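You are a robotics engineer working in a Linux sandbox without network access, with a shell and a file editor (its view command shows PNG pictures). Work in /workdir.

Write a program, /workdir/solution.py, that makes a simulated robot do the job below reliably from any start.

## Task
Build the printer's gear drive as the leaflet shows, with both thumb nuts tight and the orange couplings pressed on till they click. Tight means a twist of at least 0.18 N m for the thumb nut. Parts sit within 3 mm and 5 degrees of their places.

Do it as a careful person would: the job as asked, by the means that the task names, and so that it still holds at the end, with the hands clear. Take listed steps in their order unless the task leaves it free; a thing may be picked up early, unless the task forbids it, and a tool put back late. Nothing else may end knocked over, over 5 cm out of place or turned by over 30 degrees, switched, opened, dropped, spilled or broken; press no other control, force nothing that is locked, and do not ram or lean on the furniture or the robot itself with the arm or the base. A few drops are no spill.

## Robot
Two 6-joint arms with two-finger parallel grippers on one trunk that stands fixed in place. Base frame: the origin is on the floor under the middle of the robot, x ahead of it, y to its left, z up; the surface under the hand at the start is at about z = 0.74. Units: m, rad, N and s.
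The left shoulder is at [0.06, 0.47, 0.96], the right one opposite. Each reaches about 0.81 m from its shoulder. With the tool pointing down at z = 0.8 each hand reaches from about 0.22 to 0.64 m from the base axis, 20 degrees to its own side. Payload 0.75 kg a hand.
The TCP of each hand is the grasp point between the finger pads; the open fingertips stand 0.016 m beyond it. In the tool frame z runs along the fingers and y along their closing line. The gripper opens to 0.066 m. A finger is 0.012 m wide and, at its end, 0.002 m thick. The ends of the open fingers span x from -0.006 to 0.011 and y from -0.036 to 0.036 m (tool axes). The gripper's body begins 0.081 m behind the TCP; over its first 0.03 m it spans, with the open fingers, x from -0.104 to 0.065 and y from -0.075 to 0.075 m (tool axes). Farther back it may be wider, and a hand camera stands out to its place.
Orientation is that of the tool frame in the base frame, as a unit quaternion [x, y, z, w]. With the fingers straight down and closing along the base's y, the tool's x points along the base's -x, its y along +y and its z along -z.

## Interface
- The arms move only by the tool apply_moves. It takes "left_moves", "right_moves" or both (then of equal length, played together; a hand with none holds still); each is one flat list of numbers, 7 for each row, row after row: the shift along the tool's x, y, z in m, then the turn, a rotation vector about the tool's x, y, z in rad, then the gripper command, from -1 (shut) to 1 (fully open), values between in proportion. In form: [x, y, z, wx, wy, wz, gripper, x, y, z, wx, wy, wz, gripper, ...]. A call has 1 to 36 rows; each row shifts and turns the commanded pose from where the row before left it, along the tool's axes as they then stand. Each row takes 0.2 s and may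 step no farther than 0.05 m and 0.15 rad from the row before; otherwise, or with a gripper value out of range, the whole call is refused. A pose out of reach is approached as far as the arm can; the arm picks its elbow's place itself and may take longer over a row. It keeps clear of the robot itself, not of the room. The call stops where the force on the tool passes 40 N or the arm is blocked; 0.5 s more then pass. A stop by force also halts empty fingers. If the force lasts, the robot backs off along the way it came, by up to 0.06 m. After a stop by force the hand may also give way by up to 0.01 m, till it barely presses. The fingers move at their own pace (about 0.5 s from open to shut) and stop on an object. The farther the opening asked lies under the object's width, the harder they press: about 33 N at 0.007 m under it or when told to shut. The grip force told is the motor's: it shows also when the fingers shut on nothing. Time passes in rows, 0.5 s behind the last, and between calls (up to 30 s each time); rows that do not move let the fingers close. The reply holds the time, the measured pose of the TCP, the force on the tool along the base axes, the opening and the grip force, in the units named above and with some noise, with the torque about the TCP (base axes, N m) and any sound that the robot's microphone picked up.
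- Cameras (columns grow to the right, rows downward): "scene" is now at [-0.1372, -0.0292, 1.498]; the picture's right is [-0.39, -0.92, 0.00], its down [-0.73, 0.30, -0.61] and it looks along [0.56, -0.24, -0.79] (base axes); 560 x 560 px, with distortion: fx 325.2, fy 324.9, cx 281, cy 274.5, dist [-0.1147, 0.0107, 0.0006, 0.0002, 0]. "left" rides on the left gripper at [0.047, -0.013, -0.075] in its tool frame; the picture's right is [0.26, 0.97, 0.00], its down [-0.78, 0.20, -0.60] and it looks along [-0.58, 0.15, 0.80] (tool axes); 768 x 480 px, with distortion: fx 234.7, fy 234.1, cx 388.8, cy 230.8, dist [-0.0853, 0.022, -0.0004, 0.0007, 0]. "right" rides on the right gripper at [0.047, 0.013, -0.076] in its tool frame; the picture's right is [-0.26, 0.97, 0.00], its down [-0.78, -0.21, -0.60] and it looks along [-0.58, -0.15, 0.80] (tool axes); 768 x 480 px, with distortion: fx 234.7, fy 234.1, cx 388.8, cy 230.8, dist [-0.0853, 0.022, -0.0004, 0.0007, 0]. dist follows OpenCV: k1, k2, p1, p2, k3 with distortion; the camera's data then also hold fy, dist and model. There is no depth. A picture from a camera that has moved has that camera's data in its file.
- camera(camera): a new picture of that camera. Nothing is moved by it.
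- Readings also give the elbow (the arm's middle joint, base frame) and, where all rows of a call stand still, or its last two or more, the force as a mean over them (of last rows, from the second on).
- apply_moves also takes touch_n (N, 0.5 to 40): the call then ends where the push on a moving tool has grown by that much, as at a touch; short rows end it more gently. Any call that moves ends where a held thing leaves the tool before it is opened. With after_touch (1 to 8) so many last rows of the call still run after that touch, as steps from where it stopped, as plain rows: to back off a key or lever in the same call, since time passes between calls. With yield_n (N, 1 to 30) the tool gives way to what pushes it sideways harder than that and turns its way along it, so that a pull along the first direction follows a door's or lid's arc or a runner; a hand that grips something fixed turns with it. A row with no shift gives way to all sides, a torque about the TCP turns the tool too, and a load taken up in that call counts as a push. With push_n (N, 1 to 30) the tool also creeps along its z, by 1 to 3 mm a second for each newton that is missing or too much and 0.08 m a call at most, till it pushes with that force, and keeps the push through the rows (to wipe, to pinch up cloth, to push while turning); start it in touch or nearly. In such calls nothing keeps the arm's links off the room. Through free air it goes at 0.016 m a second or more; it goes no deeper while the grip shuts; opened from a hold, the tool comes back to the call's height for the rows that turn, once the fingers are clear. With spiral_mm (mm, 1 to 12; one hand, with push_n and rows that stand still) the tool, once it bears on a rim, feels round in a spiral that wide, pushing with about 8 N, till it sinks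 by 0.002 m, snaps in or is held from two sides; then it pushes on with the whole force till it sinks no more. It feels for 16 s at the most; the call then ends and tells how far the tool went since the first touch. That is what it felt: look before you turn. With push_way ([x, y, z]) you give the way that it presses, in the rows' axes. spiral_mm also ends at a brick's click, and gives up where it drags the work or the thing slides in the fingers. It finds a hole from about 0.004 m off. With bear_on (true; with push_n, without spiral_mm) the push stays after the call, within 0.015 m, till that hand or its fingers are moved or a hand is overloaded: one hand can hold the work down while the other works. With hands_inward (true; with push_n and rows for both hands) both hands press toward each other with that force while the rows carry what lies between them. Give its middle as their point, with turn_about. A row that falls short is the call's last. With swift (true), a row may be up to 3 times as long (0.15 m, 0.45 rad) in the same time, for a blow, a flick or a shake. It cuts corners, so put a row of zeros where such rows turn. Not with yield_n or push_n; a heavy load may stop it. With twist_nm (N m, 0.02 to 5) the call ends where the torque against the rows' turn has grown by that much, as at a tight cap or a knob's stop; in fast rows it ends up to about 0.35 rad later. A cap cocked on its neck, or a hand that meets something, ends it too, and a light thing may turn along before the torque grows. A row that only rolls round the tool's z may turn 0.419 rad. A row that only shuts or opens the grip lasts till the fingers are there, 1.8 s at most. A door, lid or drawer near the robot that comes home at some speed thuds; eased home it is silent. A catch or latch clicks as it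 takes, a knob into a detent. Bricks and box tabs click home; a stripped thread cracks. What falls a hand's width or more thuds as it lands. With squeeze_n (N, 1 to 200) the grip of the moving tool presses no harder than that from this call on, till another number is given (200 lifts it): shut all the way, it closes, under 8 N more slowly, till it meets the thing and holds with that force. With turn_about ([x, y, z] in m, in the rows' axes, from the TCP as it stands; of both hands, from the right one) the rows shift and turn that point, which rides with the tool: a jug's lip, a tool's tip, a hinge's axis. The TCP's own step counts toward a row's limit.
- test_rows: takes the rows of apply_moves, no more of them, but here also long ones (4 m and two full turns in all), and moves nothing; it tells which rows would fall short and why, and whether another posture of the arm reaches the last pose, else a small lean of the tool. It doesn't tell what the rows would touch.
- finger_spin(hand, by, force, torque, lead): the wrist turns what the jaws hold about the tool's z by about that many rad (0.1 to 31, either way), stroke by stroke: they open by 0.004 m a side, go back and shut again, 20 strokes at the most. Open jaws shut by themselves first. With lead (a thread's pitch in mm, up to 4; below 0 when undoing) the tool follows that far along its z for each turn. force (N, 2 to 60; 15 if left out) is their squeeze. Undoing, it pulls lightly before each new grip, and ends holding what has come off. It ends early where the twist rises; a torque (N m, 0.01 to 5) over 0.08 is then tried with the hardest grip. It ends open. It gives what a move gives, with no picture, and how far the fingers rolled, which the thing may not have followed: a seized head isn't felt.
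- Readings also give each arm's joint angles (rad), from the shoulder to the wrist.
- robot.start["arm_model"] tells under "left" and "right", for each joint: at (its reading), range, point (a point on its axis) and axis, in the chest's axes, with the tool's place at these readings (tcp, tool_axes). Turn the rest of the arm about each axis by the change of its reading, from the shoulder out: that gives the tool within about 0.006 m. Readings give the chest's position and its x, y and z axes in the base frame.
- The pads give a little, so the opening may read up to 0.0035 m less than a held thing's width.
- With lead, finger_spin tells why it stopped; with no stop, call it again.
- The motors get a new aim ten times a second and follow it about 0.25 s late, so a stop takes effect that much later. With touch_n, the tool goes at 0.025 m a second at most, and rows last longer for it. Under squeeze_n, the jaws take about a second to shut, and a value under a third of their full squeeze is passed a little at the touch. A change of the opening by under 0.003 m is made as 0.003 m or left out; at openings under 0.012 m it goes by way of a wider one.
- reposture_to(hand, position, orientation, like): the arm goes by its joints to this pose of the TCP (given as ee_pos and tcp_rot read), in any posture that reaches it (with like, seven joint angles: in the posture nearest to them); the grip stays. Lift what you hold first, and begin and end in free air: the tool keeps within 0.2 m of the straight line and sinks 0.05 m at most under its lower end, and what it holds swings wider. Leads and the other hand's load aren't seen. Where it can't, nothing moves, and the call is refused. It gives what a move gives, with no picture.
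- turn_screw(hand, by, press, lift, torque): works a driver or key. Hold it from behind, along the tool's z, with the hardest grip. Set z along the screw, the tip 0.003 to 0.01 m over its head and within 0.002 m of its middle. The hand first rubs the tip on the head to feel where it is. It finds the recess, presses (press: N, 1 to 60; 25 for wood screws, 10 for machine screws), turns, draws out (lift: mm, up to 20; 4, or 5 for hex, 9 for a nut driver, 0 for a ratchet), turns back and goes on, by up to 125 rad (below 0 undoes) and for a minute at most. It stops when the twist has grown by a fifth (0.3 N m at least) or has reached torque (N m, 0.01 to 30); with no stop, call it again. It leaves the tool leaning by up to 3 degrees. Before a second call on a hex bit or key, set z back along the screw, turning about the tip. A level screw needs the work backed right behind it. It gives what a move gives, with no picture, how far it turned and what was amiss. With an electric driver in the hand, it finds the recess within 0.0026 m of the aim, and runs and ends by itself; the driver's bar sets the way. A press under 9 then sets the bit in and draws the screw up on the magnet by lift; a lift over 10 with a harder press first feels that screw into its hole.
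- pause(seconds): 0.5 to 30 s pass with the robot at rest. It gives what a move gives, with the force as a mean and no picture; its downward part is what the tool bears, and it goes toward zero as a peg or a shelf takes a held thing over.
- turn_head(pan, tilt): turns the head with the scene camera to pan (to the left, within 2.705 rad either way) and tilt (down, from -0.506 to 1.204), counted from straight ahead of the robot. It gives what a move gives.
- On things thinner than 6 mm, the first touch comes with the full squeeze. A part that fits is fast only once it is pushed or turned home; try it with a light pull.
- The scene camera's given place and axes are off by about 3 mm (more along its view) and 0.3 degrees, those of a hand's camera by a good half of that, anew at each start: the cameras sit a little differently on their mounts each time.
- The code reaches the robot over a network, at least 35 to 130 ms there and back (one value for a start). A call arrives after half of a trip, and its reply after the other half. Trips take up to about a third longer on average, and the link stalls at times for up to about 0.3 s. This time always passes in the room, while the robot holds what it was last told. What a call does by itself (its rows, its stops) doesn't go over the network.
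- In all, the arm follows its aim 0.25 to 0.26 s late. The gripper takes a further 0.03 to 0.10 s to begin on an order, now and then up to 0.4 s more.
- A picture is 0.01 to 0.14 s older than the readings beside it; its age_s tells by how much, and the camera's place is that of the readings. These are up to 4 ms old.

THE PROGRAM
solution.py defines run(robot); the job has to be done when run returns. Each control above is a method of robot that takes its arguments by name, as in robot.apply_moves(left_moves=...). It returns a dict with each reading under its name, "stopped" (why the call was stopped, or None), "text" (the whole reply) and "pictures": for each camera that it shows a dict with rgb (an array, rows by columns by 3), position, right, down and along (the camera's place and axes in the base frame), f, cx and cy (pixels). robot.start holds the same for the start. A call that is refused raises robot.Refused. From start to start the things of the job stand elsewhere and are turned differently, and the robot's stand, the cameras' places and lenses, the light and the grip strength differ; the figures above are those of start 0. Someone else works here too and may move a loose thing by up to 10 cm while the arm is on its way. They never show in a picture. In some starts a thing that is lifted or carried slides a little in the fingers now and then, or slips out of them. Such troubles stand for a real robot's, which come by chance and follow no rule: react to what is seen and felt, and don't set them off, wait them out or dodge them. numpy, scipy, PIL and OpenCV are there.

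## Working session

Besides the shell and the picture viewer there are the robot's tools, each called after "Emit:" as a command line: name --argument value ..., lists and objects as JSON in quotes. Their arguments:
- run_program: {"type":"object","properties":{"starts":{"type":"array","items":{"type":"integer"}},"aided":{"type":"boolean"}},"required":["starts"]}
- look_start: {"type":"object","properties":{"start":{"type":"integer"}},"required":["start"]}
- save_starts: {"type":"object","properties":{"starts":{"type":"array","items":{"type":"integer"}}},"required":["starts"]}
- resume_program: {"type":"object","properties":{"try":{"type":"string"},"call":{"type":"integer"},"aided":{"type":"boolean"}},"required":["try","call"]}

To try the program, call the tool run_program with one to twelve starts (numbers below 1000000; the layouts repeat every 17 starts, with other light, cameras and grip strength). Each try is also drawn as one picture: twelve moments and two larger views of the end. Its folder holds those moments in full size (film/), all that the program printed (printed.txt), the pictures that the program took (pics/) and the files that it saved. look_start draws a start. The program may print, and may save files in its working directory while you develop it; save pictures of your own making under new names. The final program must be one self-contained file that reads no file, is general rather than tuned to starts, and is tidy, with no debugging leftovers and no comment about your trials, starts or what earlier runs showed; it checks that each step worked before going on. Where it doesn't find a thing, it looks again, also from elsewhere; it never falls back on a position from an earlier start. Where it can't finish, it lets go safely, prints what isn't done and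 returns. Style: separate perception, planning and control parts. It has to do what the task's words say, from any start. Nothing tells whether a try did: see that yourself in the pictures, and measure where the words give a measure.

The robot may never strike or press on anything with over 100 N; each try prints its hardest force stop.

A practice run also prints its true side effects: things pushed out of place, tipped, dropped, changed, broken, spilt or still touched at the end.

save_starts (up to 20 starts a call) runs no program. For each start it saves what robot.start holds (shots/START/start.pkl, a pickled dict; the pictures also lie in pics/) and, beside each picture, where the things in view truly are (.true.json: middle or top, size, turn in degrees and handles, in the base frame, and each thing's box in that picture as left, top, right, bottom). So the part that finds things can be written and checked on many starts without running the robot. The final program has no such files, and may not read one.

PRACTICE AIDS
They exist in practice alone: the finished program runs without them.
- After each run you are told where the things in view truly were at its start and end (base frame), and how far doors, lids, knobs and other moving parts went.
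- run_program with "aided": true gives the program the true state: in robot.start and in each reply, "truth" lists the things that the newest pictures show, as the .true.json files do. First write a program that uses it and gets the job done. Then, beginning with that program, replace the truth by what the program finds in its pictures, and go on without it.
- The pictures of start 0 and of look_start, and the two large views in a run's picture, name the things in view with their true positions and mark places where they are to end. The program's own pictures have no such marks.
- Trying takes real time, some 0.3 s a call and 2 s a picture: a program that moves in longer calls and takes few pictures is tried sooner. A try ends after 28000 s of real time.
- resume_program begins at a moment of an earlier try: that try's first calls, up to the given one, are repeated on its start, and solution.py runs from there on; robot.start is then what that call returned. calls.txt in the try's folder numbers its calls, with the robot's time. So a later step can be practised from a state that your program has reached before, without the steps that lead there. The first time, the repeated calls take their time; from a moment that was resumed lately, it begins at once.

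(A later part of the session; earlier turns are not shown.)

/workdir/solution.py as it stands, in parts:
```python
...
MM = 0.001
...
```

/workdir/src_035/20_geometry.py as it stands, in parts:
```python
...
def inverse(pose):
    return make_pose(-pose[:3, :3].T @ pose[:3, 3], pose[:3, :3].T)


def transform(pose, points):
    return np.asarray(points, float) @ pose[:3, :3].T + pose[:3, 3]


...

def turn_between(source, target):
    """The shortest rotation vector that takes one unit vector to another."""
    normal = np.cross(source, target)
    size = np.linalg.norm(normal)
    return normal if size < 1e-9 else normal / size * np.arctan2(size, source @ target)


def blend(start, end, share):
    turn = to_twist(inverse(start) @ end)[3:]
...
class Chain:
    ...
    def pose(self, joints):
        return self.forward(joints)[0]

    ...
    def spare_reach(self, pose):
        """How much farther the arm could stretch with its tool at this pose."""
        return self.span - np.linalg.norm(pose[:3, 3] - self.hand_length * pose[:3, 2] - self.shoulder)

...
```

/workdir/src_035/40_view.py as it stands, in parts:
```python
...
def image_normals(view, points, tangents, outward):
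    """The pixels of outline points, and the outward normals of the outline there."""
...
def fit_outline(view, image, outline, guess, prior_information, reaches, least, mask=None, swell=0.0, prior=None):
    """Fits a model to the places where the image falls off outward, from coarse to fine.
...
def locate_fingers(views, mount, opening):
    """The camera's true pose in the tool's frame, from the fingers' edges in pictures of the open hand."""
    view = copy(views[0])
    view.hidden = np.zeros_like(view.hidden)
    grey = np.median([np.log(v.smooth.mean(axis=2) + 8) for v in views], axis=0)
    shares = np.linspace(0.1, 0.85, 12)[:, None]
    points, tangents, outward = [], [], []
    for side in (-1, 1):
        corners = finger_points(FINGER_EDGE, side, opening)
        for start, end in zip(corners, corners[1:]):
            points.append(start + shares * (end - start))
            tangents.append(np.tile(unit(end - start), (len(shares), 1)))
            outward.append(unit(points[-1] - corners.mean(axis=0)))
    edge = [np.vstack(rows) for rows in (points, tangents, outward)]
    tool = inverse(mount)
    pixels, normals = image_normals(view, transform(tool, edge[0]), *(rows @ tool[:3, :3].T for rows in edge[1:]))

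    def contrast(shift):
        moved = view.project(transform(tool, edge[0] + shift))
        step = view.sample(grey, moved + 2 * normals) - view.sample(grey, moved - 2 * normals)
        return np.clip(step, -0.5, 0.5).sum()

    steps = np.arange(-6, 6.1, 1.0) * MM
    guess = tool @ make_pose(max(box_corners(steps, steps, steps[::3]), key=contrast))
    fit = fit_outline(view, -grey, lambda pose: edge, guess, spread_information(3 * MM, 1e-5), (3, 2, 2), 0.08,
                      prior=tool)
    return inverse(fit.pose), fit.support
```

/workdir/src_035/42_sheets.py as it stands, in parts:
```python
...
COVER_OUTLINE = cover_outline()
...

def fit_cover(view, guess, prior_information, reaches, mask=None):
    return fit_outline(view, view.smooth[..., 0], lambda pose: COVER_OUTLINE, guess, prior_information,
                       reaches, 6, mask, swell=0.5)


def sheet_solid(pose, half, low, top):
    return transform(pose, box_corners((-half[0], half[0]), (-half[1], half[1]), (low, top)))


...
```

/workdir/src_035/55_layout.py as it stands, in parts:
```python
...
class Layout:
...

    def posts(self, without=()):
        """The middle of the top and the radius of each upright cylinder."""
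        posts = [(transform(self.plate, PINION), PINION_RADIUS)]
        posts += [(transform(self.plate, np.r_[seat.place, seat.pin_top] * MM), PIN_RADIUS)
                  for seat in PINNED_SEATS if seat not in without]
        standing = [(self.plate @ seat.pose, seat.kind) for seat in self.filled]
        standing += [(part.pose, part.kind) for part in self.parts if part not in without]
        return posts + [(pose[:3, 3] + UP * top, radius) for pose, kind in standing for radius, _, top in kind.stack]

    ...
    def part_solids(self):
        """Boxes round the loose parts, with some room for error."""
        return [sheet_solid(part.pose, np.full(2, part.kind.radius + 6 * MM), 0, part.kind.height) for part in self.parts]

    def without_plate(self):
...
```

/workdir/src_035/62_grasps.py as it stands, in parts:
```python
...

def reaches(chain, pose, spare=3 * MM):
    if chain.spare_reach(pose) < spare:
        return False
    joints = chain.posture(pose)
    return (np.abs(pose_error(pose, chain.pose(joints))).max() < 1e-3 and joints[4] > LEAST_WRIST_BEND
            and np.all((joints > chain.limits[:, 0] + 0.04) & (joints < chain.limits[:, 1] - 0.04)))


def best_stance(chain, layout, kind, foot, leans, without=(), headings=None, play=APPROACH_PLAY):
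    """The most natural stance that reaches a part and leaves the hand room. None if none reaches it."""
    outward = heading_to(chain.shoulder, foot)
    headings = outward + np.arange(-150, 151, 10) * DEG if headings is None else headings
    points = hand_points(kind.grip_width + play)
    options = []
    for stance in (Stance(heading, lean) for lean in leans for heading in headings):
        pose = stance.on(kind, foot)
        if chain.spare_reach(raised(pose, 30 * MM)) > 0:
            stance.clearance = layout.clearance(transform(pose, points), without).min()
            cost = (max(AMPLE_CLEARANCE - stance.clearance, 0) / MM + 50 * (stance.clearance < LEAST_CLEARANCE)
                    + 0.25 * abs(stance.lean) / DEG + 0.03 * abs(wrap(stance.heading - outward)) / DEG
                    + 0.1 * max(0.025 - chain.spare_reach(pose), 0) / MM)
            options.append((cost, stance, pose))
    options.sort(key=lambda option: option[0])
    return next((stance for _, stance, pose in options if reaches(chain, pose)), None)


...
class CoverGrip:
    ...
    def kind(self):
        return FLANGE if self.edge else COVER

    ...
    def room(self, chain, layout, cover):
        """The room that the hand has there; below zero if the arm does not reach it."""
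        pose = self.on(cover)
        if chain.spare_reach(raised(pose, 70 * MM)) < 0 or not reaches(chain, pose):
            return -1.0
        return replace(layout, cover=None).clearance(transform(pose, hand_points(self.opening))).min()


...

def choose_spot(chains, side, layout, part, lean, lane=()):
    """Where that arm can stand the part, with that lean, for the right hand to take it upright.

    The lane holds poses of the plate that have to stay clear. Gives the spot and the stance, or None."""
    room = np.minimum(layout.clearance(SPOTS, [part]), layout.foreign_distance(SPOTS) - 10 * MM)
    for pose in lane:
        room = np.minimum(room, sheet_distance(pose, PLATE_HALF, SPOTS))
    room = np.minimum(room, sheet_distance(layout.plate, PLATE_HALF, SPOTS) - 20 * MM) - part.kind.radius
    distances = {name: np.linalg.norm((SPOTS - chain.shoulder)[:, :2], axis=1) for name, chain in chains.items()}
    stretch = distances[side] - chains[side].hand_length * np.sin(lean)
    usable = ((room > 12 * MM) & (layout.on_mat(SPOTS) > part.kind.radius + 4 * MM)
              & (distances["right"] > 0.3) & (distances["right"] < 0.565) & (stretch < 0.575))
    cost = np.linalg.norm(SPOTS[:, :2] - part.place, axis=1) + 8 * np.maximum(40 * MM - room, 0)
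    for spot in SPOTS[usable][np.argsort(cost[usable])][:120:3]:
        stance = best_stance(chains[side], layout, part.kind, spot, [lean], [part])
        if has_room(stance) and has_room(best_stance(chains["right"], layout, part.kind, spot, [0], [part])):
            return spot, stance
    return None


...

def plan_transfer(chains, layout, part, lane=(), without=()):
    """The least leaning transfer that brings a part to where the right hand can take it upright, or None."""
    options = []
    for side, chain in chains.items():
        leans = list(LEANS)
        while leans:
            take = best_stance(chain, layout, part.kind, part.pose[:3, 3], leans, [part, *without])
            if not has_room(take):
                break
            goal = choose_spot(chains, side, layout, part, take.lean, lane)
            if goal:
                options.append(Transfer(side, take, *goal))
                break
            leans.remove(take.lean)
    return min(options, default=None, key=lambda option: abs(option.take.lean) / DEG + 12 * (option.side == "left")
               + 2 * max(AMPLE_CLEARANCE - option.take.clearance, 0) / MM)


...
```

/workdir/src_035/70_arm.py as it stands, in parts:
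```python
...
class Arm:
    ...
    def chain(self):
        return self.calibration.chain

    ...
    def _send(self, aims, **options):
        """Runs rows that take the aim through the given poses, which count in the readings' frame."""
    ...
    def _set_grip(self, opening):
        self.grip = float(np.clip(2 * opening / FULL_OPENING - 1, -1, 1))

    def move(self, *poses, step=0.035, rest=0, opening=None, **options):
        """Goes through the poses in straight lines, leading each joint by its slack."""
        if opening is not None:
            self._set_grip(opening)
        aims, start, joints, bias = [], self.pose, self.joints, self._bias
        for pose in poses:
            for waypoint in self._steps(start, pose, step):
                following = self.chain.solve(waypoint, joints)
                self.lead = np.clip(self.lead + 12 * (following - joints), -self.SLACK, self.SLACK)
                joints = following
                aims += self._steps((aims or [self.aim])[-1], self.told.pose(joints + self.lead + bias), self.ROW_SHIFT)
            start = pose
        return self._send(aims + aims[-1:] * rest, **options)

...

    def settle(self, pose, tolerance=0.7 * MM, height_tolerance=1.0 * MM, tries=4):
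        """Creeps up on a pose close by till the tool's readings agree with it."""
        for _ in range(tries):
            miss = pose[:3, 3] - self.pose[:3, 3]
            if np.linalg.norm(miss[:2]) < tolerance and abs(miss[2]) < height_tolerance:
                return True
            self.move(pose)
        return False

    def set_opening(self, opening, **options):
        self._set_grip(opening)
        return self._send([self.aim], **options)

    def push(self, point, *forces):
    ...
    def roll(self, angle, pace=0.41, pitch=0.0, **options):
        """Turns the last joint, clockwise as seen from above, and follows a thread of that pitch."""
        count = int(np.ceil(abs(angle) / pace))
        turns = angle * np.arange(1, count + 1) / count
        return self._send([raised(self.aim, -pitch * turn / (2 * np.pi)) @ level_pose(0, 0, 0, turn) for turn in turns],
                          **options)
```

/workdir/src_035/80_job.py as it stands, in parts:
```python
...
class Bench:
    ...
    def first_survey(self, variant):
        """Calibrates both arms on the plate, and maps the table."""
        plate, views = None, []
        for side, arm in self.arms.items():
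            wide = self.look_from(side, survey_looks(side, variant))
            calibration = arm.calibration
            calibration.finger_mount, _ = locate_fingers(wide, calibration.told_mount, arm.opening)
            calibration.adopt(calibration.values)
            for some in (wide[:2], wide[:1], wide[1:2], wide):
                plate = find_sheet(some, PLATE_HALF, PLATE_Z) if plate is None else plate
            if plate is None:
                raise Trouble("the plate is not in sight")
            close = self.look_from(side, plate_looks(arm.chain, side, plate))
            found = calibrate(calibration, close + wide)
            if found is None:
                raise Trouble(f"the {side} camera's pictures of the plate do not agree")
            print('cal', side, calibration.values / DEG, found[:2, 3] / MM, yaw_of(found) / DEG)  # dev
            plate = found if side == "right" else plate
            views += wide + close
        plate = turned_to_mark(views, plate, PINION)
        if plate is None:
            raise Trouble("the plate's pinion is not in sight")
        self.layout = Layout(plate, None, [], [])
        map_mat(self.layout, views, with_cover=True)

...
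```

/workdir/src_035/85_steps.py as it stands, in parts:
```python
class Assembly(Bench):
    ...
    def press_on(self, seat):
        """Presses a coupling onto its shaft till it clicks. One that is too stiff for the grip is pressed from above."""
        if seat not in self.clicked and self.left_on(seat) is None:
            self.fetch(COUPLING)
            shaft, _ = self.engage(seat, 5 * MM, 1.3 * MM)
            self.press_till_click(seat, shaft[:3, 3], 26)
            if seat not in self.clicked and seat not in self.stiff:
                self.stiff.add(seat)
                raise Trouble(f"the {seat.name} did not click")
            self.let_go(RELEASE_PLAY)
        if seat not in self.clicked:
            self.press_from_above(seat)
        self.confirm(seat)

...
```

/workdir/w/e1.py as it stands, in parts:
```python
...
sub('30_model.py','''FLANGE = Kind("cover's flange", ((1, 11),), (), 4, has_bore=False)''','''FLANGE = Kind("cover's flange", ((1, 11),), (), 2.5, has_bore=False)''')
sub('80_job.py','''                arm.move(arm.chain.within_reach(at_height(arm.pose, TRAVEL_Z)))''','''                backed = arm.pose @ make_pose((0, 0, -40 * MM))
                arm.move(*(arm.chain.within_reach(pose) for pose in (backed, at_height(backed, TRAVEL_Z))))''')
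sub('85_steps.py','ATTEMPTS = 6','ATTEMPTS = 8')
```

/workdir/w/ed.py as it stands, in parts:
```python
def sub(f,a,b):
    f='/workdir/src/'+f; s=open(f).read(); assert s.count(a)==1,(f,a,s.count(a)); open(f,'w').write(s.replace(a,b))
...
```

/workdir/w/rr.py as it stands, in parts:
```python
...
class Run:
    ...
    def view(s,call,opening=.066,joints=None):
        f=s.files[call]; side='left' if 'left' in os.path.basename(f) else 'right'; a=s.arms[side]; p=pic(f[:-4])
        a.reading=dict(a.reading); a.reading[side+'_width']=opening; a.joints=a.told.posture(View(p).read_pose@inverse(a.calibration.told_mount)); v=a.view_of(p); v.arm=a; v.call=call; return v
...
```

```bash
cd /workdir/w; grep -n "without" ../src/62_grasps.py; python3 - <<'E'
from ed import *
sub('20_geometry.py','''def turn_between(source, target):
    """The shortest rotation vector that takes one unit vector to another."""
    normal = np.cross(source, target)
    size = np.linalg.norm(normal)
    return normal if size < 1e-9 else normal / size * np.arctan2(size, source @ target)


''','')
sub('40_view.py','    pixels, normals = image_normals(view, transform(tool, edge[0])','    _, normals = image_normals(view, transform(tool, edge[0])')
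sub('40_view.py','    return inverse(fit.pose), fit.support','    return inverse(fit.pose)')
sub('80_job.py','calibration.finger_mount, _ = locate_fingers','calibration.finger_mount = locate_fingers')
sub('42_sheets.py','''def fit_cover(view, guess, prior_information, reaches, mask=None):
    return fit_outline(view, view.smooth[..., 0], lambda pose: COVER_OUTLINE, guess, prior_information,
                       reaches, 6, mask, swell=0.5)''','''def fit_cover(view, guess, prior_information, reaches):
    return fit_outline(view, view.smooth[..., 0], lambda pose: COVER_OUTLINE, guess, prior_information,
                       reaches, 6, swell=0.5)''')
sub('62_grasps.py','''def reaches(chain, pose, spare=3 * MM):
    if chain.spare_reach(pose) < spare:''','''def within_arm_reach(chain, pose):
    """Whether the arm takes up the pose with its wrist bent and no joint at its limit."""
    if chain.spare_reach(pose) < 3 * MM:''')
import re
s=open('../src/62_grasps.py').read(); s=re.sub(r'\breaches\(chain',r'can_reach(chain',s).replace('within_arm_reach','can_reach'); open('../src/62_grasps.py','w').write(s)
sub('62_grasps.py','def plan_transfer(chains, layout, part, lane=(), without=()):','def plan_transfer(chains, layout, part, lane=()):')
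sub('62_grasps.py','leans, [part, *without])','leans, [part])')
sub('62_grasps.py','def choose_spot(chains, side, layout, part, lean, lane=()):','def choose_spot(chains, side, layout, part, lean, lane):')
sub('62_grasps.py','def best_stance(chain, layout, kind, foot, leans, without=(), headings=None','def best_stance(chain, layout, kind, foot, leans, without, headings=None')
sub('62_grasps.py','''    """The most natural stance that reaches a part and leaves the hand room. None if none reaches it."""''','''    """The most natural stance that reaches a part and leaves the hand room. None if none reaches it.

    The parts and seats under "without" do not count as obstacles."""''')
sub('55_layout.py','def posts(self, without=()):','def posts(self, without):')
sub('55_layout.py','''        return [sheet_solid(part.pose, np.full(2, part.kind.radius + 6 * MM), 0, part.kind.height) for part in self.parts]''','''        return [sheet_solid(part.pose, np.full(2, part.kind.radius + 6 * MM), 0, part.kind.height)
                for part in self.parts]''')
sub('85_steps.py','One that is too stiff for the grip is pressed from above.','One too stiff for the grip is pressed from above.')
sub('70_arm.py','''height_tolerance=1.0 * MM, tries=4):
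        """Creeps up on a pose close by till the tool's readings agree with it."""
        for _ in range(tries):
            miss = pose[:3, 3] - self.pose[:3, 3]
            if np.linalg.norm(miss[:2]) < tolerance and abs(miss[2]) < height_tolerance:
                return True
            self.move(pose)
        return False

    def set_opening(self, opening, **options):
        self._set_grip(opening)
        return self._send([self.aim], **options)
''','''height_tolerance=1.0 * MM):
        """Creeps up on a pose close by till the tool's readings agree with it."""
        for _ in range(4):
            miss = pose[:3, 3] - self.pose[:3, 3]
            if np.linalg.norm(miss[:2]) < tolerance and abs(miss[2]) < height_tolerance:
                return
            self.move(pose)

    def set_opening(self, opening):
        self._set_grip(opening)
        self._send([self.aim])
''')
sub('70_arm.py','def move(self, *poses, step=0.035, rest=0, opening=None, **options):','def move(self, *poses, step=0.035, rest=0, opening=None):')
sub('70_arm.py','        return self._send(aims + aims[-1:] * rest, **options)','        self._send(aims + aims[-1:] * rest)')
sub('70_arm.py','''        """Goes through the poses in straight lines, leading each joint by its slack."""''','''        """Goes through the poses in straight lines, leading each joint by its slack, and then rests for some rows."""''')
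sub('70_arm.py','''        """Turns the last joint, clockwise as seen from above, and follows a thread of that pitch."""''','''        """Turns the last joint, clockwise as seen from above, and follows a thread of that pitch.

        Gives the reason if it was stopped."""''')
E
cd ..; grep -n "\breaches(" src/*.py w/devtail.py w/x_*.py; grep -n "\.move(\|\.travel(" src/*.py | grep -v "^src/70" | grep -o "[a-z_]*=" | sort | uniq -c; grep -n "= *\(hold\.\)\?arm\.\(move\|set_opening\|settle\)" src/*.py; python3 w/build.py final; awk 'length>120{print FILENAME":"NR": "length}' solution.py; python3 -c "import solution"; cat w/devtail.py
```

```text
51:def best_stance(chain, layout, kind, foot, leans, without=(), headings=None, play=APPROACH_PLAY):
60:            stance.clearance = layout.clearance(transform(pose, points), without).min()
93:    """The next stretch on the way to the goal, by the pin that leaves the plate least turned. None without a pin."""
197:def plan_transfer(chains, layout, part, lane=(), without=()):
203:            take = best_stance(chain, layout, part.kind, part.pose[:3, 3], leans, [part, *without])
242:        gap = min(min(layout.without_plate().clearance(rim + step).min(), layout.clearance(hand + step).min())
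297:    needs = {part: min(9 * MM, fetching_room(chains, finished.without_plate(), part) - MM)
      1 height=
      4 opening=
     12 rest=
      8 step=
import pickle, builtins, time, traceback, base64, zlib
np.set_printoptions(precision=2,suppress=True,linewidth=200)
_f=open('out.txt','w'); _calls=[0]; _marks={}
def print(*a): builtins.print(*[round(float(x),2) if isinstance(x,(float,np.floating)) else x for x in a],file=_f,flush=True)
class _Counted:
    def __init__(self,robot): self._r=robot; self.start=robot.start; self.Refused=robot.Refused
    def __getattr__(self,name):
        f=getattr(self._r,name)
        def call(**k):
            _calls[0]+=1; r=f(**k)
            if name=='camera': print('   #',_calls[0])
            if r.get('heard'): print('   HEARD',_calls[0],r.get('heard'))
            return r
        return call
def dev_layout(a):
    L=a.layout; print('layout',L.plate[:2,3]/MM,yaw_of(L.plate)/DEG,'cover',None if L.cover is None else (L.cover[:2,3]/MM,round(yaw_of(L.cover)/DEG,1)),len(L.parts),'parts, least weight',min([p.weight for p in L.parts]+[9]),'mat',L.mat.ravel())
def dev_state(a,steps):
    L=a.layout
    arms={s:dict(aim=m.aim,lead=m.lead,sag=m.sag,grip=m.grip,cal={k:getattr(m.calibration,k) for k in('told_mount','finger_mount','values','prior','posterior')}) for s,m in a.arms.items()}
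    return dict(call=_calls[0],done=len(a.steps())-len(steps),arms=arms,layout=L and dict(plate=L.plate,cover=L.cover,parts=[(p.kind.name,p.place) for p in L.parts],filled=[s.name for s in L.filled],covered=L.covered,mat=L.mat,foreign=L.foreign.astype(np.float16)))
def dev_mark(a,steps):
    _marks[_calls[0]]=pickle.dumps(dev_state(a,steps)); pickle.dump(_marks,open('marks.pkl','wb')); print('MARK',_calls[0])
def dev_resume(a,robot,steps):
    for m in a.arms.values(): m.robot=_Counted(robot)
    pass
    if not RESUME: return steps[:LAST]
    st=pickle.loads(zlib.decompress(base64.b64decode(RESUME))); _calls[0]=st['call']
    for s,m in a.arms.items():
        d=st['arms'][s]; m.aim,m.lead,m.sag,m.grip=d['aim'],d['lead'],d['sag'],d['grip']
        for k,v in d['cal'].items(): setattr(m.calibration,k,v)
        m.calibration.adopt(m.calibration.values)
    d=st['layout']; KN={k.name:k for k in KINDS}; SN={s.name:s for s in ALL_SEATS}
    a.layout=Layout(d['plate'],d['cover'],[Part(KN[n],p) for n,p in d['parts']],[SN[n] for n in d['filled']],d['covered'],d.get('mat',np.array([[.245,-.82],[.85,.38]])),d['foreign'].astype(float))
    return steps[st['done']:LAST]
_run=run
def run(robot):
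    if RESUME:
        p=robot.start['pictures']; q=p.get('right') or p.get('left'); p.setdefault('left',q); p.setdefault('right',q)
    try: _run(robot)
    except Exception: print(traceback.format_exc())

def dev_look(a,top):
    h=a.hold; v=h.arm.look(); keep=a.layout.plate
    try:
        if h.kind is COVER:
            p=h.pose; a.check_cover_hold(v); h.pose=p; return
        pl=a.locate_plate(v); f=fit_held(v,h.kind,inverse(h.arm.calibration.mount)@h.pose)
        print('   devlook',f.inliers,f.expected,(inverse(pl@top)@v.pose@f.pose)[:3,3]/MM,h.offset_from(pl@top)/MM)
    except Trouble as t: print('   devlook',t)
    a.layout.plate=keep
def dev_plate(a,v,plate):
    f=fit_plate(v,inverse(v.pose)@plate,spread_information([.001,.001,.0005],[.003,.003,.005]),(4,3,2,2),a.clutter(v))
    print('   devplate',f.inliers,f.expected,to_twist(inverse(plate)@v.pose@f.pose)/MM)

DEV_FORCE=0
def dev_nut(a,nut):
    arm=a.hold.arm; v=arm.look(); f=fit_bush(v,inverse(v.pose)@nut)
    print('   devnut',f.inliers,f.expected,(v.pose@f.pose-nut)[:3,3]/MM,(arm.calibration.mount@f.pose)[:3,3]/MM)
```

Emit:
run_program --starts '[20011,20012,20013,20014,20015,20016,20017,20018,20019,20020,20021,20022]'

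```text
start 20011: the program ran to its end; ended at 1184 s after 931 calls; force stops 0; side effects: none; picture: runs/036_start20011/film.png
truly, at the start (base frame, m): drive plate middle [0.504, -0.17, 0.778], turned 76.0 degrees; white double gear middle [0.503, 0.038, 0.753], turned 4.0 degrees; black drum gear middle [0.492, -0.401, 0.749], turned -3.0 degrees; yellow idler gear middle [0.484, 0.146, 0.749], turned 104.0 degrees; tall blue gear middle [0.279, -0.16, 0.753], turned 130.0 degrees; red double gear middle [0.606, -0.37, 0.753], turned -100.0 degrees; green fuser gear middle [0.348, 0.021, 0.749], turned -155.0 degrees; yellow idler gear middle [0.466, -0.483, 0.749], turned 59.0 degrees; gear cover middle [0.367, -0.171, 0.745], turned -95.0 degrees; brass spacer middle [0.432, 0.105, 0.755], turned -48.0 degrees; brass spacer middle [0.415, -0.405, 0.755], turned -71.0 degrees; thumb nut middle [0.665, 0.093, 0.747], turned 150.0 degrees; drive coupling middle [0.412, 0.011, 0.749], turned -171.0 degrees; thumb nut middle [0.413, -0.508, 0.747], turned -85.0 degrees; drive coupling middle [0.339, -0.351, 0.749], turned 26.0 degrees
truly, at the end (base frame, m): drive plate middle [0.48, -0.284, 0.778], turned 77.0 degrees; white double gear middle [0.465, -0.353, 0.789], turned -31.0 degrees; yellow idler gear middle [0.479, -0.194, 0.794], turned 17.0 degrees; red double gear middle [0.476, -0.235, 0.789], turned -73.0 degrees; yellow idler gear middle [0.46, -0.293, 0.794], turned 100.0 degrees; gear cover middle [0.48, -0.284, 0.809], turned 77.0 degrees; brass spacer middle [0.517, -0.177, 0.789], turned -82.0 degrees; thumb nut middle [0.442, -0.392, 0.813], turned 29.0 degrees; drive coupling middle [0.506, -0.22, 0.816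], turned 122.0 degrees; thumb nut middle [0.517, -0.177, 0.813], turned -119.0 degrees; drive coupling middle [0.483, -0.324, 0.815], turned -9.0 degrees
spacer at the other end: the spacer at the other end does not go down its pin

start 20012: the program ran to its end; ended at 1265 s after 983 calls; force stops 0; side effects: none; picture: runs/036_start20012/film.png
truly, at the start (base frame, m): drive plate middle [0.523, -0.155, 0.778], turned 99.0 degrees; white double gear middle [0.414, 0.072, 0.753], turned 63.0 degrees; black drum gear middle [0.291, -0.49, 0.749], turned -45.0 degrees; yellow idler gear middle [0.296, 0.14, 0.749], turned 4.0 degrees; tall blue gear middle [0.594, -0.426, 0.753], turned 151.0 degrees; red double gear middle [0.528, -0.354, 0.753], turned -31.0 degrees; green fuser gear middle [0.41, 0.284, 0.749], turned -50.0 degrees; yellow idler gear middle [0.634, -0.367, 0.749], turned 7.0 degrees; gear cover middle [0.311, -0.09, 0.745], turned -95.0 degrees; brass spacer middle [0.335, 0.069, 0.755], turned -12.0 degrees; brass spacer middle [0.621, -0.249, 0.755], turned 162.0 degrees; thumb nut middle [0.57, 0.225, 0.747], turned 161.0 degrees; drive coupling middle [0.286, 0.227, 0.749], turned 74.0 degrees; thumb nut middle [0.452, -0.514, 0.747], turned 15.0 degrees; drive coupling middle [0.506, -0.478, 0.749], turned -52.0 degrees
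truly, at the end (base frame, m): drive plate middle [0.456, -0.208, 0.778], turned 98.0 degrees; white double gear middle [0.467, -0.277, 0.789], turned 45.0 degrees; yellow idler gear middle [0.423, -0.124, 0.794], turned -42.0 degrees; red double gear middle [0.435, -0.163, 0.789], turned 51.0 degrees; yellow idler gear middle [0.441, -0.223, 0.794], turned 55.0 degrees; gear cover middle [0.456, -0.208, 0.809], turned 98.0 degrees; brass spacer middle [0.459, -0.321, 0.789], turned 104.0 degrees; thumb nut middle [0.46, -0.322, 0.813], turned 62.0 degrees; drive coupling middle [0.457, -0.138, 0.816], turned 118.0 degrees; thumb nut middle [0.453, -0.094, 0.813], turned 5.0 degrees; drive coupling middle [0.474, -0.243, 0.816], turned -43.0 degrees; gear chart middle [0.746, -0.529, 0.816], turned -85.0 degrees
spacer at the other end: the brass spacer is not where it was seen
red gear: the red gear is not where it was seen

start 20013: the program ran to its end; ended at 1113 s after 903 calls; force stops 0; side effects: none; picture: runs/036_start20013/film.png
truly, at the start (base frame, m): drive plate middle [0.5, -0.205, 0.778], turned -94.0 degrees; white double gear middle [0.613, 0.074, 0.753], turned 56.0 degrees; black drum gear middle [0.615, -0.203, 0.749], turned -104.0 degrees; yellow idler gear middle [0.376, 0.131, 0.749], turned 58.0 degrees; tall blue gear middle [0.562, -0.468, 0.753], turned 56.0 degrees; red double gear middle [0.467, -0.393, 0.753], turned 118.0 degrees; green fuser gear middle [0.524, 0.055, 0.749], turned -160.0 degrees; yellow idler gear middle [0.321, -0.519, 0.749], turned -158.0 degrees; gear cover middle [0.348, -0.173, 0.745], turned -78.0 degrees; brass spacer middle [0.337, 0.264, 0.755], turned 52.0 degrees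; brass spacer middle [0.625, -0.263, 0.755], turned 59.0 degrees; thumb nut middle [0.63, -0.07, 0.747], turned 164.0 degrees; drive coupling middle [0.434, 0.216, 0.749], turned 52.0 degrees; thumb nut middle [0.518, -0.528, 0.747], turned 148.0 degrees; drive coupling middle [0.4, -0.44, 0.749], turned -169.0 degrees
truly, at the end (base frame, m): drive plate middle [0.487, -0.259, 0.778], turned -92.0 degrees; white double gear middle [0.49, -0.188, 0.789], turned 18.0 degrees; black drum gear middle [0.476, -0.221, 0.794], turned -96.0 degrees; green fuser gear middle [0.473, -0.327, 0.794], turned 146.0 degrees; gear cover middle [0.487, -0.259, 0.809], turned -92.0 degrees; brass spacer middle [0.504, -0.146, 0.789], turned -4.0 degrees; thumb nut middle [0.469, -0.371, 0.813], turned 82.0 degrees; drive coupling middle [0.473, -0.327, 0.816], turned -33.0 degrees; thumb nut middle [0.504, -0.146, 0.813], turned 129.0 degrees; drive coupling middle [0.476, -0.221, 0.816], turned -173.0 degrees; gear chart middle [0.72, -0.584, 0.816], turned -103.0 degrees
cover: the right arm stopped in row 1 (right hand): the held thing left the tool; the commanded pose is now the measured one

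start 20014: the program ran to its end; ended at 1396 s after 1083 calls; force stops 0; side effects: none; picture: runs/036_start20014/film.png
truly, at the start (base frame, m): drive plate middle [0.546, -0.149, 0.778], turned 85.0 degrees; white double gear middle [0.585, 0.041, 0.753], turned 41.0 degrees; black drum gear middle [0.378, -0.306, 0.749], turned 108.0 degrees; yellow idler gear middle [0.432, 0.103, 0.749], turned -77.0 degrees; tall blue gear middle [0.377, -0.471, 0.753], turned 98.0 degrees; red double gear middle [0.479, -0.481, 0.753], turned -118.0 degrees; green fuser gear middle [0.295, -0.046, 0.749], turned -67.0 degrees; yellow idler gear middle [0.335, -0.223, 0.749], turned 112.0 degrees; gear cover middle [0.419, -0.11, 0.745], turned -94.0 degrees; brass spacer middle [0.445, 0.203, 0.755], turned 36.0 degrees; brass spacer middle [0.363, -0.539, 0.755], turned -11.0 degrees; thumb nut middle [0.495, 0.126, 0.747], turned -166.0 degrees; drive coupling middle [0.471, 0.048, 0.749], turned 80.0 degrees; thumb nut middle [0.618, -0.438, 0.747], turned -129.0 degrees; drive coupling middle [0.383, -0.374, 0.749], turned -108.0 degrees; leaflet middle [0.796, -0.14, 0.873], turned -88.0 degrees
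truly, at the end (base frame, m): drive plate middle [0.521, -0.32, 0.778], turned 85.0 degrees; white double gear middle [0.516, -0.39, 0.789], turned -46.0 degrees; yellow idler gear middle [0.508, -0.23, 0.794], turned -155.0 degrees; red double gear middle [0.511, -0.271, 0.789], turned -98.0 degrees; yellow idler gear middle [0.503, -0.331, 0.794], turned 114.0 degrees; gear cover middle [0.521, -0.32, 0.809], turned 85.0 degrees; brass spacer middle [0.499, -0.431, 0.789], turned 7.0 degrees; thumb nut middle [0.499, -0.431, 0.813], turned 69.0 degrees; drive coupling middle [0.538, -0.252, 0.816], turned 18.0 degrees; thumb nut middle [0.544, -0.208, 0.813], turned -159.0 degrees; drive coupling middle [0.53, -0.358, 0.815], turned -128.0 degrees
red gear: the red gear has slid in the fingers
red gear: the red gear has slid in the fingers
white gear: the white gear is not where it was seen
coupling of the green gear: the orange coupling was stopped above the mat

start 20015: the program ran to its end; ended at 977 s after 767 calls; force stops 0; side effects: none; picture: runs/036_start20015/film.png
truly, at the start (base frame, m): drive plate middle [0.515, -0.286, 0.778], turned 96.0 degrees; white double gear middle [0.419, 0.18, 0.753], turned -140.0 degrees; black drum gear middle [0.391, -0.344, 0.749], turned -46.0 degrees; yellow idler gear middle [0.384, 0.264, 0.749], turned 138.0 degrees; tall blue gear middle [0.466, -0.012, 0.753], turned 73.0 degrees; red double gear middle [0.36, -0.522, 0.753], turned -53.0 degrees; green fuser gear middle [0.342, 0.054, 0.749], turned -165.0 degrees; yellow idler gear middle [0.407, -0.045, 0.749], turned 38.0 degrees; gear cover middle [0.277, -0.12, 0.745], turned -94.0 degrees; brass spacer middle [0.504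, 0.028, 0.755], turned 166.0 degrees; brass spacer middle [0.395, -0.267, 0.755], turned 92.0 degrees; thumb nut middle [0.546, -0.114, 0.747], turned -167.0 degrees; drive coupling middle [0.522, 0.213, 0.749], turned 129.0 degrees; thumb nut middle [0.268, -0.319, 0.747], turned 75.0 degrees; drive coupling middle [0.264, -0.387, 0.749], turned 14.0 degrees; leaflet middle [0.724, -0.096, 0.873], turned -88.0 degrees
truly, at the end (base frame, m): drive plate middle [0.513, -0.286, 0.778], turned 97.0 degrees; white double gear middle [0.521, -0.356, 0.789], turned -147.0 degrees; yellow idler gear middle [0.482, -0.201, 0.794], turned 62.0 degrees; tall blue gear middle [0.51, -0.276, 0.789], turned 60.0 degrees; red double gear middle [0.493, -0.241, 0.789], turned -17.0 degrees; yellow idler gear middle [0.497, -0.3, 0.794], turned 43.0 degrees; gear cover middle [0.513, -0.286, 0.809], turned 97.0 degrees; brass spacer middle [0.513, -0.173, 0.789], turned 148.0 degrees; brass spacer middle [0.513, -0.4, 0.789], turned 77.0 degrees; thumb nut middle [0.513, -0.4, 0.813], turned -176.0 degrees; drive coupling middle [0.516, -0.216, 0.816], turned 51.0 degrees; thumb nut middle [0.512, -0.172, 0.813], turned 29.0 degrees; drive coupling middle [0.529, -0.322, 0.816], turned 9.0 degrees; gear chart middle [0.738, -0.51, 0.816], turned -94.0 degrees

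start 20016: the program ran to its end; ended at 1023 s after 825 calls; force stops 0; side effects: none; picture: runs/036_start20016/film.png
truly, at the start (base frame, m): drive plate middle [0.527, -0.161, 0.778], turned 92.0 degrees; white double gear middle [0.456, 0.149, 0.753], turned 173.0 degrees; black drum gear middle [0.593, -0.453, 0.749], turned 55.0 degrees; yellow idler gear middle [0.42, 0.061, 0.749], turned 160.0 degrees; tall blue gear middle [0.37, -0.294, 0.753], turned -74.0 degrees; red double gear middle [0.496, -0.405, 0.753], turned -16.0 degrees; green fuser gear middle [0.531, 0.017, 0.749], turned 69.0 degrees; yellow idler gear middle [0.297, -0.301, 0.749], turned -26.0 degrees; gear cover middle [0.318, -0.021, 0.745], turned -76.0 degrees; brass spacer middle [0.293, 0.262, 0.755], turned -174.0 degrees; brass spacer middle [0.381, -0.243, 0.755], turned -44.0 degrees; thumb nut middle [0.503, 0.249, 0.747], turned -70.0 degrees; drive coupling middle [0.327, 0.222, 0.749], turned -86.0 degrees; thumb nut middle [0.618, -0.157, 0.747], turned -110.0 degrees; drive coupling middle [0.49, -0.539, 0.749], turned -177.0 degrees
truly, at the end (base frame, m): drive plate middle [0.461, -0.221, 0.778], turned 96.0 degrees; white double gear middle [0.468, -0.291, 0.789], turned 173.0 degrees; yellow idler gear middle [0.431, -0.136, 0.794], turned 103.0 degrees; red double gear middle [0.441, -0.176, 0.789], turned 2.0 degrees; yellow idler gear middle [0.445, -0.235, 0.794], turned -8.0 degrees; gear cover middle [0.461, -0.22, 0.809], turned 96.0 degrees; brass spacer middle [0.462, -0.107, 0.789], turned -159.0 degrees; brass spacer middle [0.459, -0.335, 0.789], turned -33.0 degrees; thumb nut middle [0.462, -0.107, 0.813], turned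 -175.0 degrees; drive coupling middle [0.465, -0.151, 0.816], turned -149.0 degrees; thumb nut middle [0.46, -0.335, 0.813], turned -78.0 degrees; drive coupling middle [0.477, -0.257, 0.816], turned -160.0 degrees; gear chart middle [0.776, -0.488, 0.816], turned -116.0 degrees

start 20017: the program ran to its end; ended at 1104 s after 870 calls; force stops 0; side effects: none; picture: runs/036_start20017/film.png
truly, at the start (base frame, m): drive plate middle [0.494, -0.223, 0.778], turned -100.0 degrees; white double gear middle [0.554, 0.116, 0.753], turned 89.0 degrees; black drum gear middle [0.634, -0.44, 0.749], turned -3.0 degrees; yellow idler gear middle [0.526, 0.187, 0.749], turned -47.0 degrees; tall blue gear middle [0.547, -0.47, 0.753], turned 124.0 degrees; red double gear middle [0.592, -0.587, 0.753], turned -46.0 degrees; green fuser gear middle [0.417, 0.03, 0.749], turned 152.0 degrees; yellow idler gear middle [0.56, -0.403, 0.749], turned -88.0 degrees; gear cover middle [0.328, -0.148, 0.745], turned -93.0 degrees; brass spacer middle [0.493, -0.033, 0.755], turned 151.0 degrees; brass spacer middle [0.43, -0.425, 0.755], turned 64.0 degrees; thumb nut middle [0.311, 0.087, 0.747], turned -99.0 degrees; drive coupling middle [0.405, 0.1, 0.749], turned 11.0 degrees; thumb nut middle [0.468, -0.525, 0.747], turned -145.0 degrees; drive coupling middle [0.505, -0.622, 0.749], turned 0.0 degrees
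truly, at the end (base frame, m): drive plate middle [0.472, -0.239, 0.778], turned -105.0 degrees; white double gear middle [0.489, -0.17, 0.789], turned 28.0 degrees; black drum gear middle [0.469, -0.199, 0.794], turned 18.0 degrees; green fuser gear middle [0.443, -0.303, 0.794], turned 105.0 degrees; gear cover middle [0.472, -0.238, 0.809], turned -105.0 degrees; brass spacer middle [0.43, -0.345, 0.789], turned 136.0 degrees; brass spacer middle [0.513, -0.132, 0.789], turned 99.0 degrees; thumb nut middle [0.43, -0.345, 0.813], turned 160.0 degrees; drive coupling middle [0.443, -0.303, 0.816], turned -73.0 degrees; thumb nut middle [0.513, -0.133, 0.813], turned -175.0 degrees; drive coupling middle [0.469, -0.199, 0.815], turned 6.0 degrees; gear chart middle [0.768, -0.576, 0.816], turned -101.0 degrees
green gear: the green gear is not where it was seen
coupling of the green gear: the orange coupling did not touch its pin

start 20018: the program ran to its end; ended at 1281 s after 942 calls; force stops 0; side effects: none; picture: runs/036_start20018/film.png
truly, at the start (base frame, m): drive plate middle [0.414, -0.101, 0.778], turned -87.0 degrees; white double gear middle [0.314, 0.209, 0.753], turned 132.0 degrees; black drum gear middle [0.275, -0.465, 0.749], turned 0.0 degrees; yellow idler gear middle [0.514, 0.045, 0.749], turned 37.0 degrees; tall blue gear middle [0.507, -0.093, 0.753], turned 157.0 degrees; red double gear middle [0.259, -0.331, 0.753], turned 3.0 degrees; green fuser gear middle [0.411, 0.118, 0.749], turned 75.0 degrees; yellow idler gear middle [0.431, -0.343, 0.749], turned -157.0 degrees; gear cover middle [0.243, -0.146, 0.745], turned -83.0 degrees; brass spacer middle [0.326, 0.044, 0.755], turned 119.0 degrees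; brass spacer middle [0.313, -0.393, 0.755], turned -162.0 degrees; drive coupling middle [0.329, 0.306, 0.749], turned 107.0 degrees; thumb nut middle [0.376, -0.296, 0.747], turned 180.0 degrees; drive coupling middle [0.41, -0.448, 0.749], turned 93.0 degrees; leaflet middle [0.679, -0.084, 0.873], turned -89.0 degrees
truly, at the end (base frame, m): drive plate middle [0.368, -0.133, 0.778], turned -93.0 degrees; white double gear middle [0.372, -0.063, 0.789], turned 180.0 degrees; black drum gear middle [0.358, -0.095, 0.794], turned 38.0 degrees; yellow idler gear middle [0.384, -0.222, 0.794], turned -63.0 degrees; red double gear middle [0.38, -0.181, 0.789], turned 8.0 degrees; green fuser gear middle [0.353, -0.202, 0.794], turned 108.0 degrees; yellow idler gear middle [0.387, -0.122, 0.794], turned -131.0 degrees; gear cover middle [0.368, -0.133, 0.809], turned -93.0 degrees; brass spacer middle [0.349, -0.245, 0.789], turned -143.0 degrees; thumb nut middle [0.349, -0.245, 0.813], turned -112.0 degrees; drive coupling middle [0.353, -0.201, 0.816], turned 22.0 degrees; thumb nut middle [0.388, -0.021, 0.813], turned -116.0 degrees; drive coupling middle [0.358, -0.095, 0.815], turned 85.0 degrees; gear chart middle [0.662, -0.497, 0.816], turned -97.0 degrees
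red gear: the red gear is not where it was seen
green gear: the green gear does not go down its pin

start 20019: the program ran to its end; ended at 1161 s after 944 calls; force stops 0; side effects: none; picture: runs/036_start20019/film.png
truly, at the start (base frame, m): drive plate middle [0.557, -0.222, 0.778], turned -101.0 degrees; white double gear middle [0.481, 0.014, 0.753], turned 159.0 degrees; black drum gear middle [0.453, -0.443, 0.749], turned -44.0 degrees; yellow idler gear middle [0.333, 0.128, 0.749], turned 70.0 degrees; tall blue gear middle [0.314, -0.562, 0.753], turned 71.0 degrees; red double gear middle [0.575, -0.49, 0.753], turned 88.0 degrees; green fuser gear middle [0.337, -0.031, 0.749], turned 132.0 degrees; yellow idler gear middle [0.597, -0.585, 0.749], turned 142.0 degrees; gear cover middle [0.375, -0.222, 0.745], turned 96.0 degrees; brass spacer middle [0.508, -0.054, 0.755], turned 166.0 degrees; brass spacer middle [0.387, -0.555, 0.755], turned -71.0 degrees; thumb nut middle [0.425, 0.085, 0.747], turned 86.0 degrees; drive coupling middle [0.543, -0.009, 0.749], turned 176.0 degrees; thumb nut middle [0.322, -0.393, 0.747], turned -138.0 degrees; drive coupling middle [0.287, -0.48, 0.749], turned -146.0 degrees; leaflet middle [0.769, -0.175, 0.873], turned -90.0 degrees
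truly, at the end (base frame, m): drive plate middle [0.515, -0.323, 0.778], turned -101.0 degrees; white double gear middle [0.528, -0.254, 0.789], turned 142.0 degrees; black drum gear middle [0.51, -0.284, 0.794], turned -12.0 degrees; tall blue gear middle [0.514, -0.334, 0.789], turned 140.0 degrees; red double gear middle [0.521, -0.372, 0.789], turned 99.0 degrees; green fuser gear middle [0.491, -0.389, 0.794], turned 73.0 degrees; gear cover middle [0.514, -0.323, 0.809], turned -101.0 degrees; brass spacer middle [0.481, -0.432, 0.789], turned 124.0 degrees; brass spacer middle [0.549, -0.215, 0.789], turned -36.0 degrees; thumb nut middle [0.481, -0.432, 0.813], turned -20.0 degrees; drive coupling middle [0.491, -0.389, 0.816], turned 122.0 degrees; thumb nut middle [0.549, -0.215, 0.813], turned 170.0 degrees; drive coupling middle [0.51, -0.284, 0.815], turned -154.0 degrees; gear chart middle [0.756, -0.571, 0.816], turned -102.0 degrees
white gear: the white gear has slid in the fingers
white gear: the right arm stopped in row 10 (right hand): the held thing left the tool; the commanded pose is now the measured one
right thumb nut: the thumb nut has slid in the fingers

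start 20020: the program ran to its end; ended at 995 s after 823 calls; force stops 0; side effects: none; picture: runs/036_start20020/film.png
truly, at the start (base frame, m): drive plate middle [0.5, -0.18, 0.778], turned -90.0 degrees; white double gear middle [0.32, 0.101, 0.753], turned -41.0 degrees; black drum gear middle [0.405, -0.616, 0.749], turned 59.0 degrees; yellow idler gear middle [0.452, -0.01, 0.749], turned 164.0 degrees; tall blue gear middle [0.394, -0.356, 0.753], turned 81.0 degrees; red double gear middle [0.499, -0.43, 0.753], turned -44.0 degrees; green fuser gear middle [0.604, -0.23, 0.749], turned -50.0 degrees; yellow idler gear middle [0.518, -0.348, 0.749], turned 77.0 degrees; gear cover middle [0.325, -0.112, 0.745], turned -77.0 degrees; brass spacer middle [0.477, 0.097, 0.755], turned -179.0 degrees; brass spacer middle [0.603, -0.363, 0.755], turned 20.0 degrees; thumb nut middle [0.474, 0.045, 0.747], turned -96.0 degrees; drive coupling middle [0.632, -0.075, 0.749], turned -59.0 degrees; thumb nut middle [0.528, -0.511, 0.747], turned 126.0 degrees; drive coupling middle [0.299, -0.41, 0.749], turned 85.0 degrees; leaflet middle [0.787, -0.159, 0.873], turned -94.0 degrees
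truly, at the end (base frame, m): drive plate middle [0.472, -0.256, 0.778], turned -90.0 degrees; white double gear middle [0.472, -0.185, 0.789], turned -67.0 degrees; black drum gear middle [0.459, -0.218, 0.794], turned 129.0 degrees; green fuser gear middle [0.461, -0.325, 0.794], turned -72.0 degrees; gear cover middle [0.472, -0.256, 0.809], turned -90.0 degrees; brass spacer middle [0.459, -0.368, 0.789], turned 165.0 degrees; thumb nut middle [0.459, -0.369, 0.813], turned 169.0 degrees; drive coupling middle [0.461, -0.325, 0.816], turned -114.0 degrees; thumb nut middle [0.484, -0.142, 0.813], turned 106.0 degrees; drive coupling middle [0.459, -0.218, 0.816], turned 69.0 degrees; gear chart middle [0.714, -0.588, 0.816], turned -105.0 degrees

start 20021: the program ran to its end; ended at 1060 s after 882 calls; force stops 0; side effects: none; picture: runs/036_start20021/film.png
truly, at the start (base frame, m): drive plate middle [0.496, -0.106, 0.778], turned -92.0 degrees; white double gear middle [0.61, 0.16, 0.753], turned 120.0 degrees; black drum gear middle [0.545, -0.352, 0.749], turned -138.0 degrees; yellow idler gear middle [0.348, 0.218, 0.749], turned -104.0 degrees; tall blue gear middle [0.622, -0.305, 0.753], turned 8.0 degrees; red double gear middle [0.456, -0.289, 0.753], turned 103.0 degrees; green fuser gear middle [0.362, 0.114, 0.749], turned -15.0 degrees; yellow idler gear middle [0.444, -0.454, 0.749], turned 77.0 degrees; gear cover middle [0.34, -0.119, 0.745], turned -82.0 degrees; brass spacer middle [0.494, 0.07, 0.755], turned -50.0 degrees; brass spacer middle [0.428, -0.352, 0.755], turned -54.0 degrees; thumb nut middle [0.596, 0.037, 0.747], turned -158.0 degrees; drive coupling middle [0.434, 0.122, 0.749], turned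 10.0 degrees; thumb nut middle [0.412, -0.553, 0.747], turned 169.0 degrees; drive coupling middle [0.337, -0.37, 0.749], turned -157.0 degrees
truly, at the end (base frame, m): drive plate middle [0.472, -0.234, 0.778], turned -91.0 degrees; white double gear middle [0.473, -0.164, 0.789], turned 83.0 degrees; black drum gear middle [0.461, -0.196, 0.794], turned -105.0 degrees; tall blue gear middle [0.473, -0.245, 0.789], turned 111.0 degrees; red double gear middle [0.486, -0.281, 0.789], turned 97.0 degrees; green fuser gear middle [0.459, -0.303, 0.794], turned -103.0 degrees; gear cover middle [0.472, -0.233, 0.809], turned -91.0 degrees; brass spacer middle [0.457, -0.346, 0.789], turned -95.0 degrees; brass spacer middle [0.487, -0.122, 0.789], turned -52.0 degrees; thumb nut middle [0.457, -0.347, 0.813], turned 96.0 degrees; drive coupling middle [0.459, -0.303, 0.815], turned -64.0 degrees; thumb nut middle [0.487, -0.121, 0.813], turned 156.0 degrees; drive coupling middle [0.461, -0.196, 0.815], turned -178.0 degrees; gear chart middle [0.718, -0.588, 0.816], turned -117.0 degrees

start 20022: the program ran to its end; ended at 1012 s after 729 calls; force stops 0; side effects: none; picture: runs/036_start20022/film.png
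truly, at the start (base frame, m): drive plate middle [0.499, -0.271, 0.778], turned 90.0 degrees; white double gear middle [0.299, 0.098, 0.753], turned -46.0 degrees; black drum gear middle [0.39, -0.59, 0.749], turned 161.0 degrees; yellow idler gear middle [0.411, 0.186, 0.749], turned -158.0 degrees; tall blue gear middle [0.38, -0.311, 0.753], turned -34.0 degrees; red double gear middle [0.276, -0.391, 0.753], turned 149.0 degrees; green fuser gear middle [0.377, -0.115, 0.749], turned 112.0 degrees; yellow idler gear middle [0.505, -0.479, 0.749], turned -144.0 degrees; gear cover middle [0.257, -0.197, 0.745], turned -85.0 degrees; brass spacer middle [0.348, 0.194, 0.755], turned -17.0 degrees; brass spacer middle [0.323, -0.318, 0.755], turned 53.0 degrees; thumb nut middle [0.375, -0.251, 0.747], turned 124.0 degrees; drive coupling middle [0.364, 0.035, 0.749], turned 178.0 degrees; thumb nut middle [0.471, -0.536, 0.747], turned -164.0 degrees; drive coupling middle [0.474, -0.588, 0.749], turned -10.0 degrees
truly, at the end (base frame, m): drive plate middle [0.498, -0.271, 0.778], turned 90.0 degrees; white double gear middle [0.498, -0.341, 0.789], turned -57.0 degrees; black drum gear middle [0.51, -0.308, 0.794], turned -128.0 degrees; yellow idler gear middle [0.477, -0.183, 0.794], turned 112.0 degrees; tall blue gear middle [0.496, -0.26, 0.789], turned -33.0 degrees; red double gear middle [0.483, -0.223, 0.789], turned 149.0 degrees; green fuser gear middle [0.509, -0.202, 0.794], turned 74.0 degrees; yellow idler gear middle [0.48, -0.283, 0.794], turned -93.0 degrees; gear cover middle [0.498, -0.27, 0.809], turned 90.0 degrees; brass spacer middle [0.511, -0.158, 0.789], turned -70.0 degrees; brass spacer middle [0.484, -0.384, 0.789], turned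 41.0 degrees; thumb nut middle [0.511, -0.158, 0.813], turned 51.0 degrees; drive coupling middle [0.51, -0.308, 0.816], turned 117.0 degrees; thumb nut middle [0.485, -0.384, 0.813], turned -151.0 degrees; drive coupling middle [0.509, -0.201, 0.816], turned 7.0 degrees; leaflet middle [0.727, -0.2, 0.873], turned -88.0 degrees
cover: the right arm stopped in row 3 (right hand): the held thing left the tool; the commanded pose is now the measured one
```

```bash
cd /workdir; rm -rf src_036; cp -r src src_036; cp solution.py w/final_036.py; for d in runs/036_*; do echo "== $d"; cut -c1-170 $d/printed.txt; done
```

```text
== runs/036_start20011
spacer at the other end: the spacer at the other end does not go down its pin
== runs/036_start20012
spacer at the other end: the brass spacer is not where it was seen
red gear: the red gear is not where it was seen
== runs/036_start20013
cover: the right arm stopped in row 1 (right hand): the held thing left the tool; the commanded pose is now the measured one
== runs/036_start20014
red gear: the red gear has slid in the fingers
red gear: the red gear has slid in the fingers
white gear: the white gear is not where it was seen
coupling of the green gear: the orange coupling was stopped above the mat
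== runs/036_start20015
== runs/036_start20016
== runs/036_start20017
green gear: the green gear is not where it was seen
coupling of the green gear: the orange coupling did not touch its pin
== runs/036_start20018
red gear: the red gear is not where it was seen
green gear: the green gear does not go down its pin
== runs/036_start20019
white gear: the white gear has slid in the fingers
white gear: the right arm stopped in row 10 (right hand): the held thing left the tool; the commanded pose is now the measured one
right thumb nut: the thumb nut has slid in the fingers
== runs/036_start20020
== runs/036_start20021
== runs/036_start20022
cover: the right arm stopped in row 3 (right hand): the held thing left the tool; the commanded pose is now the measured one
```

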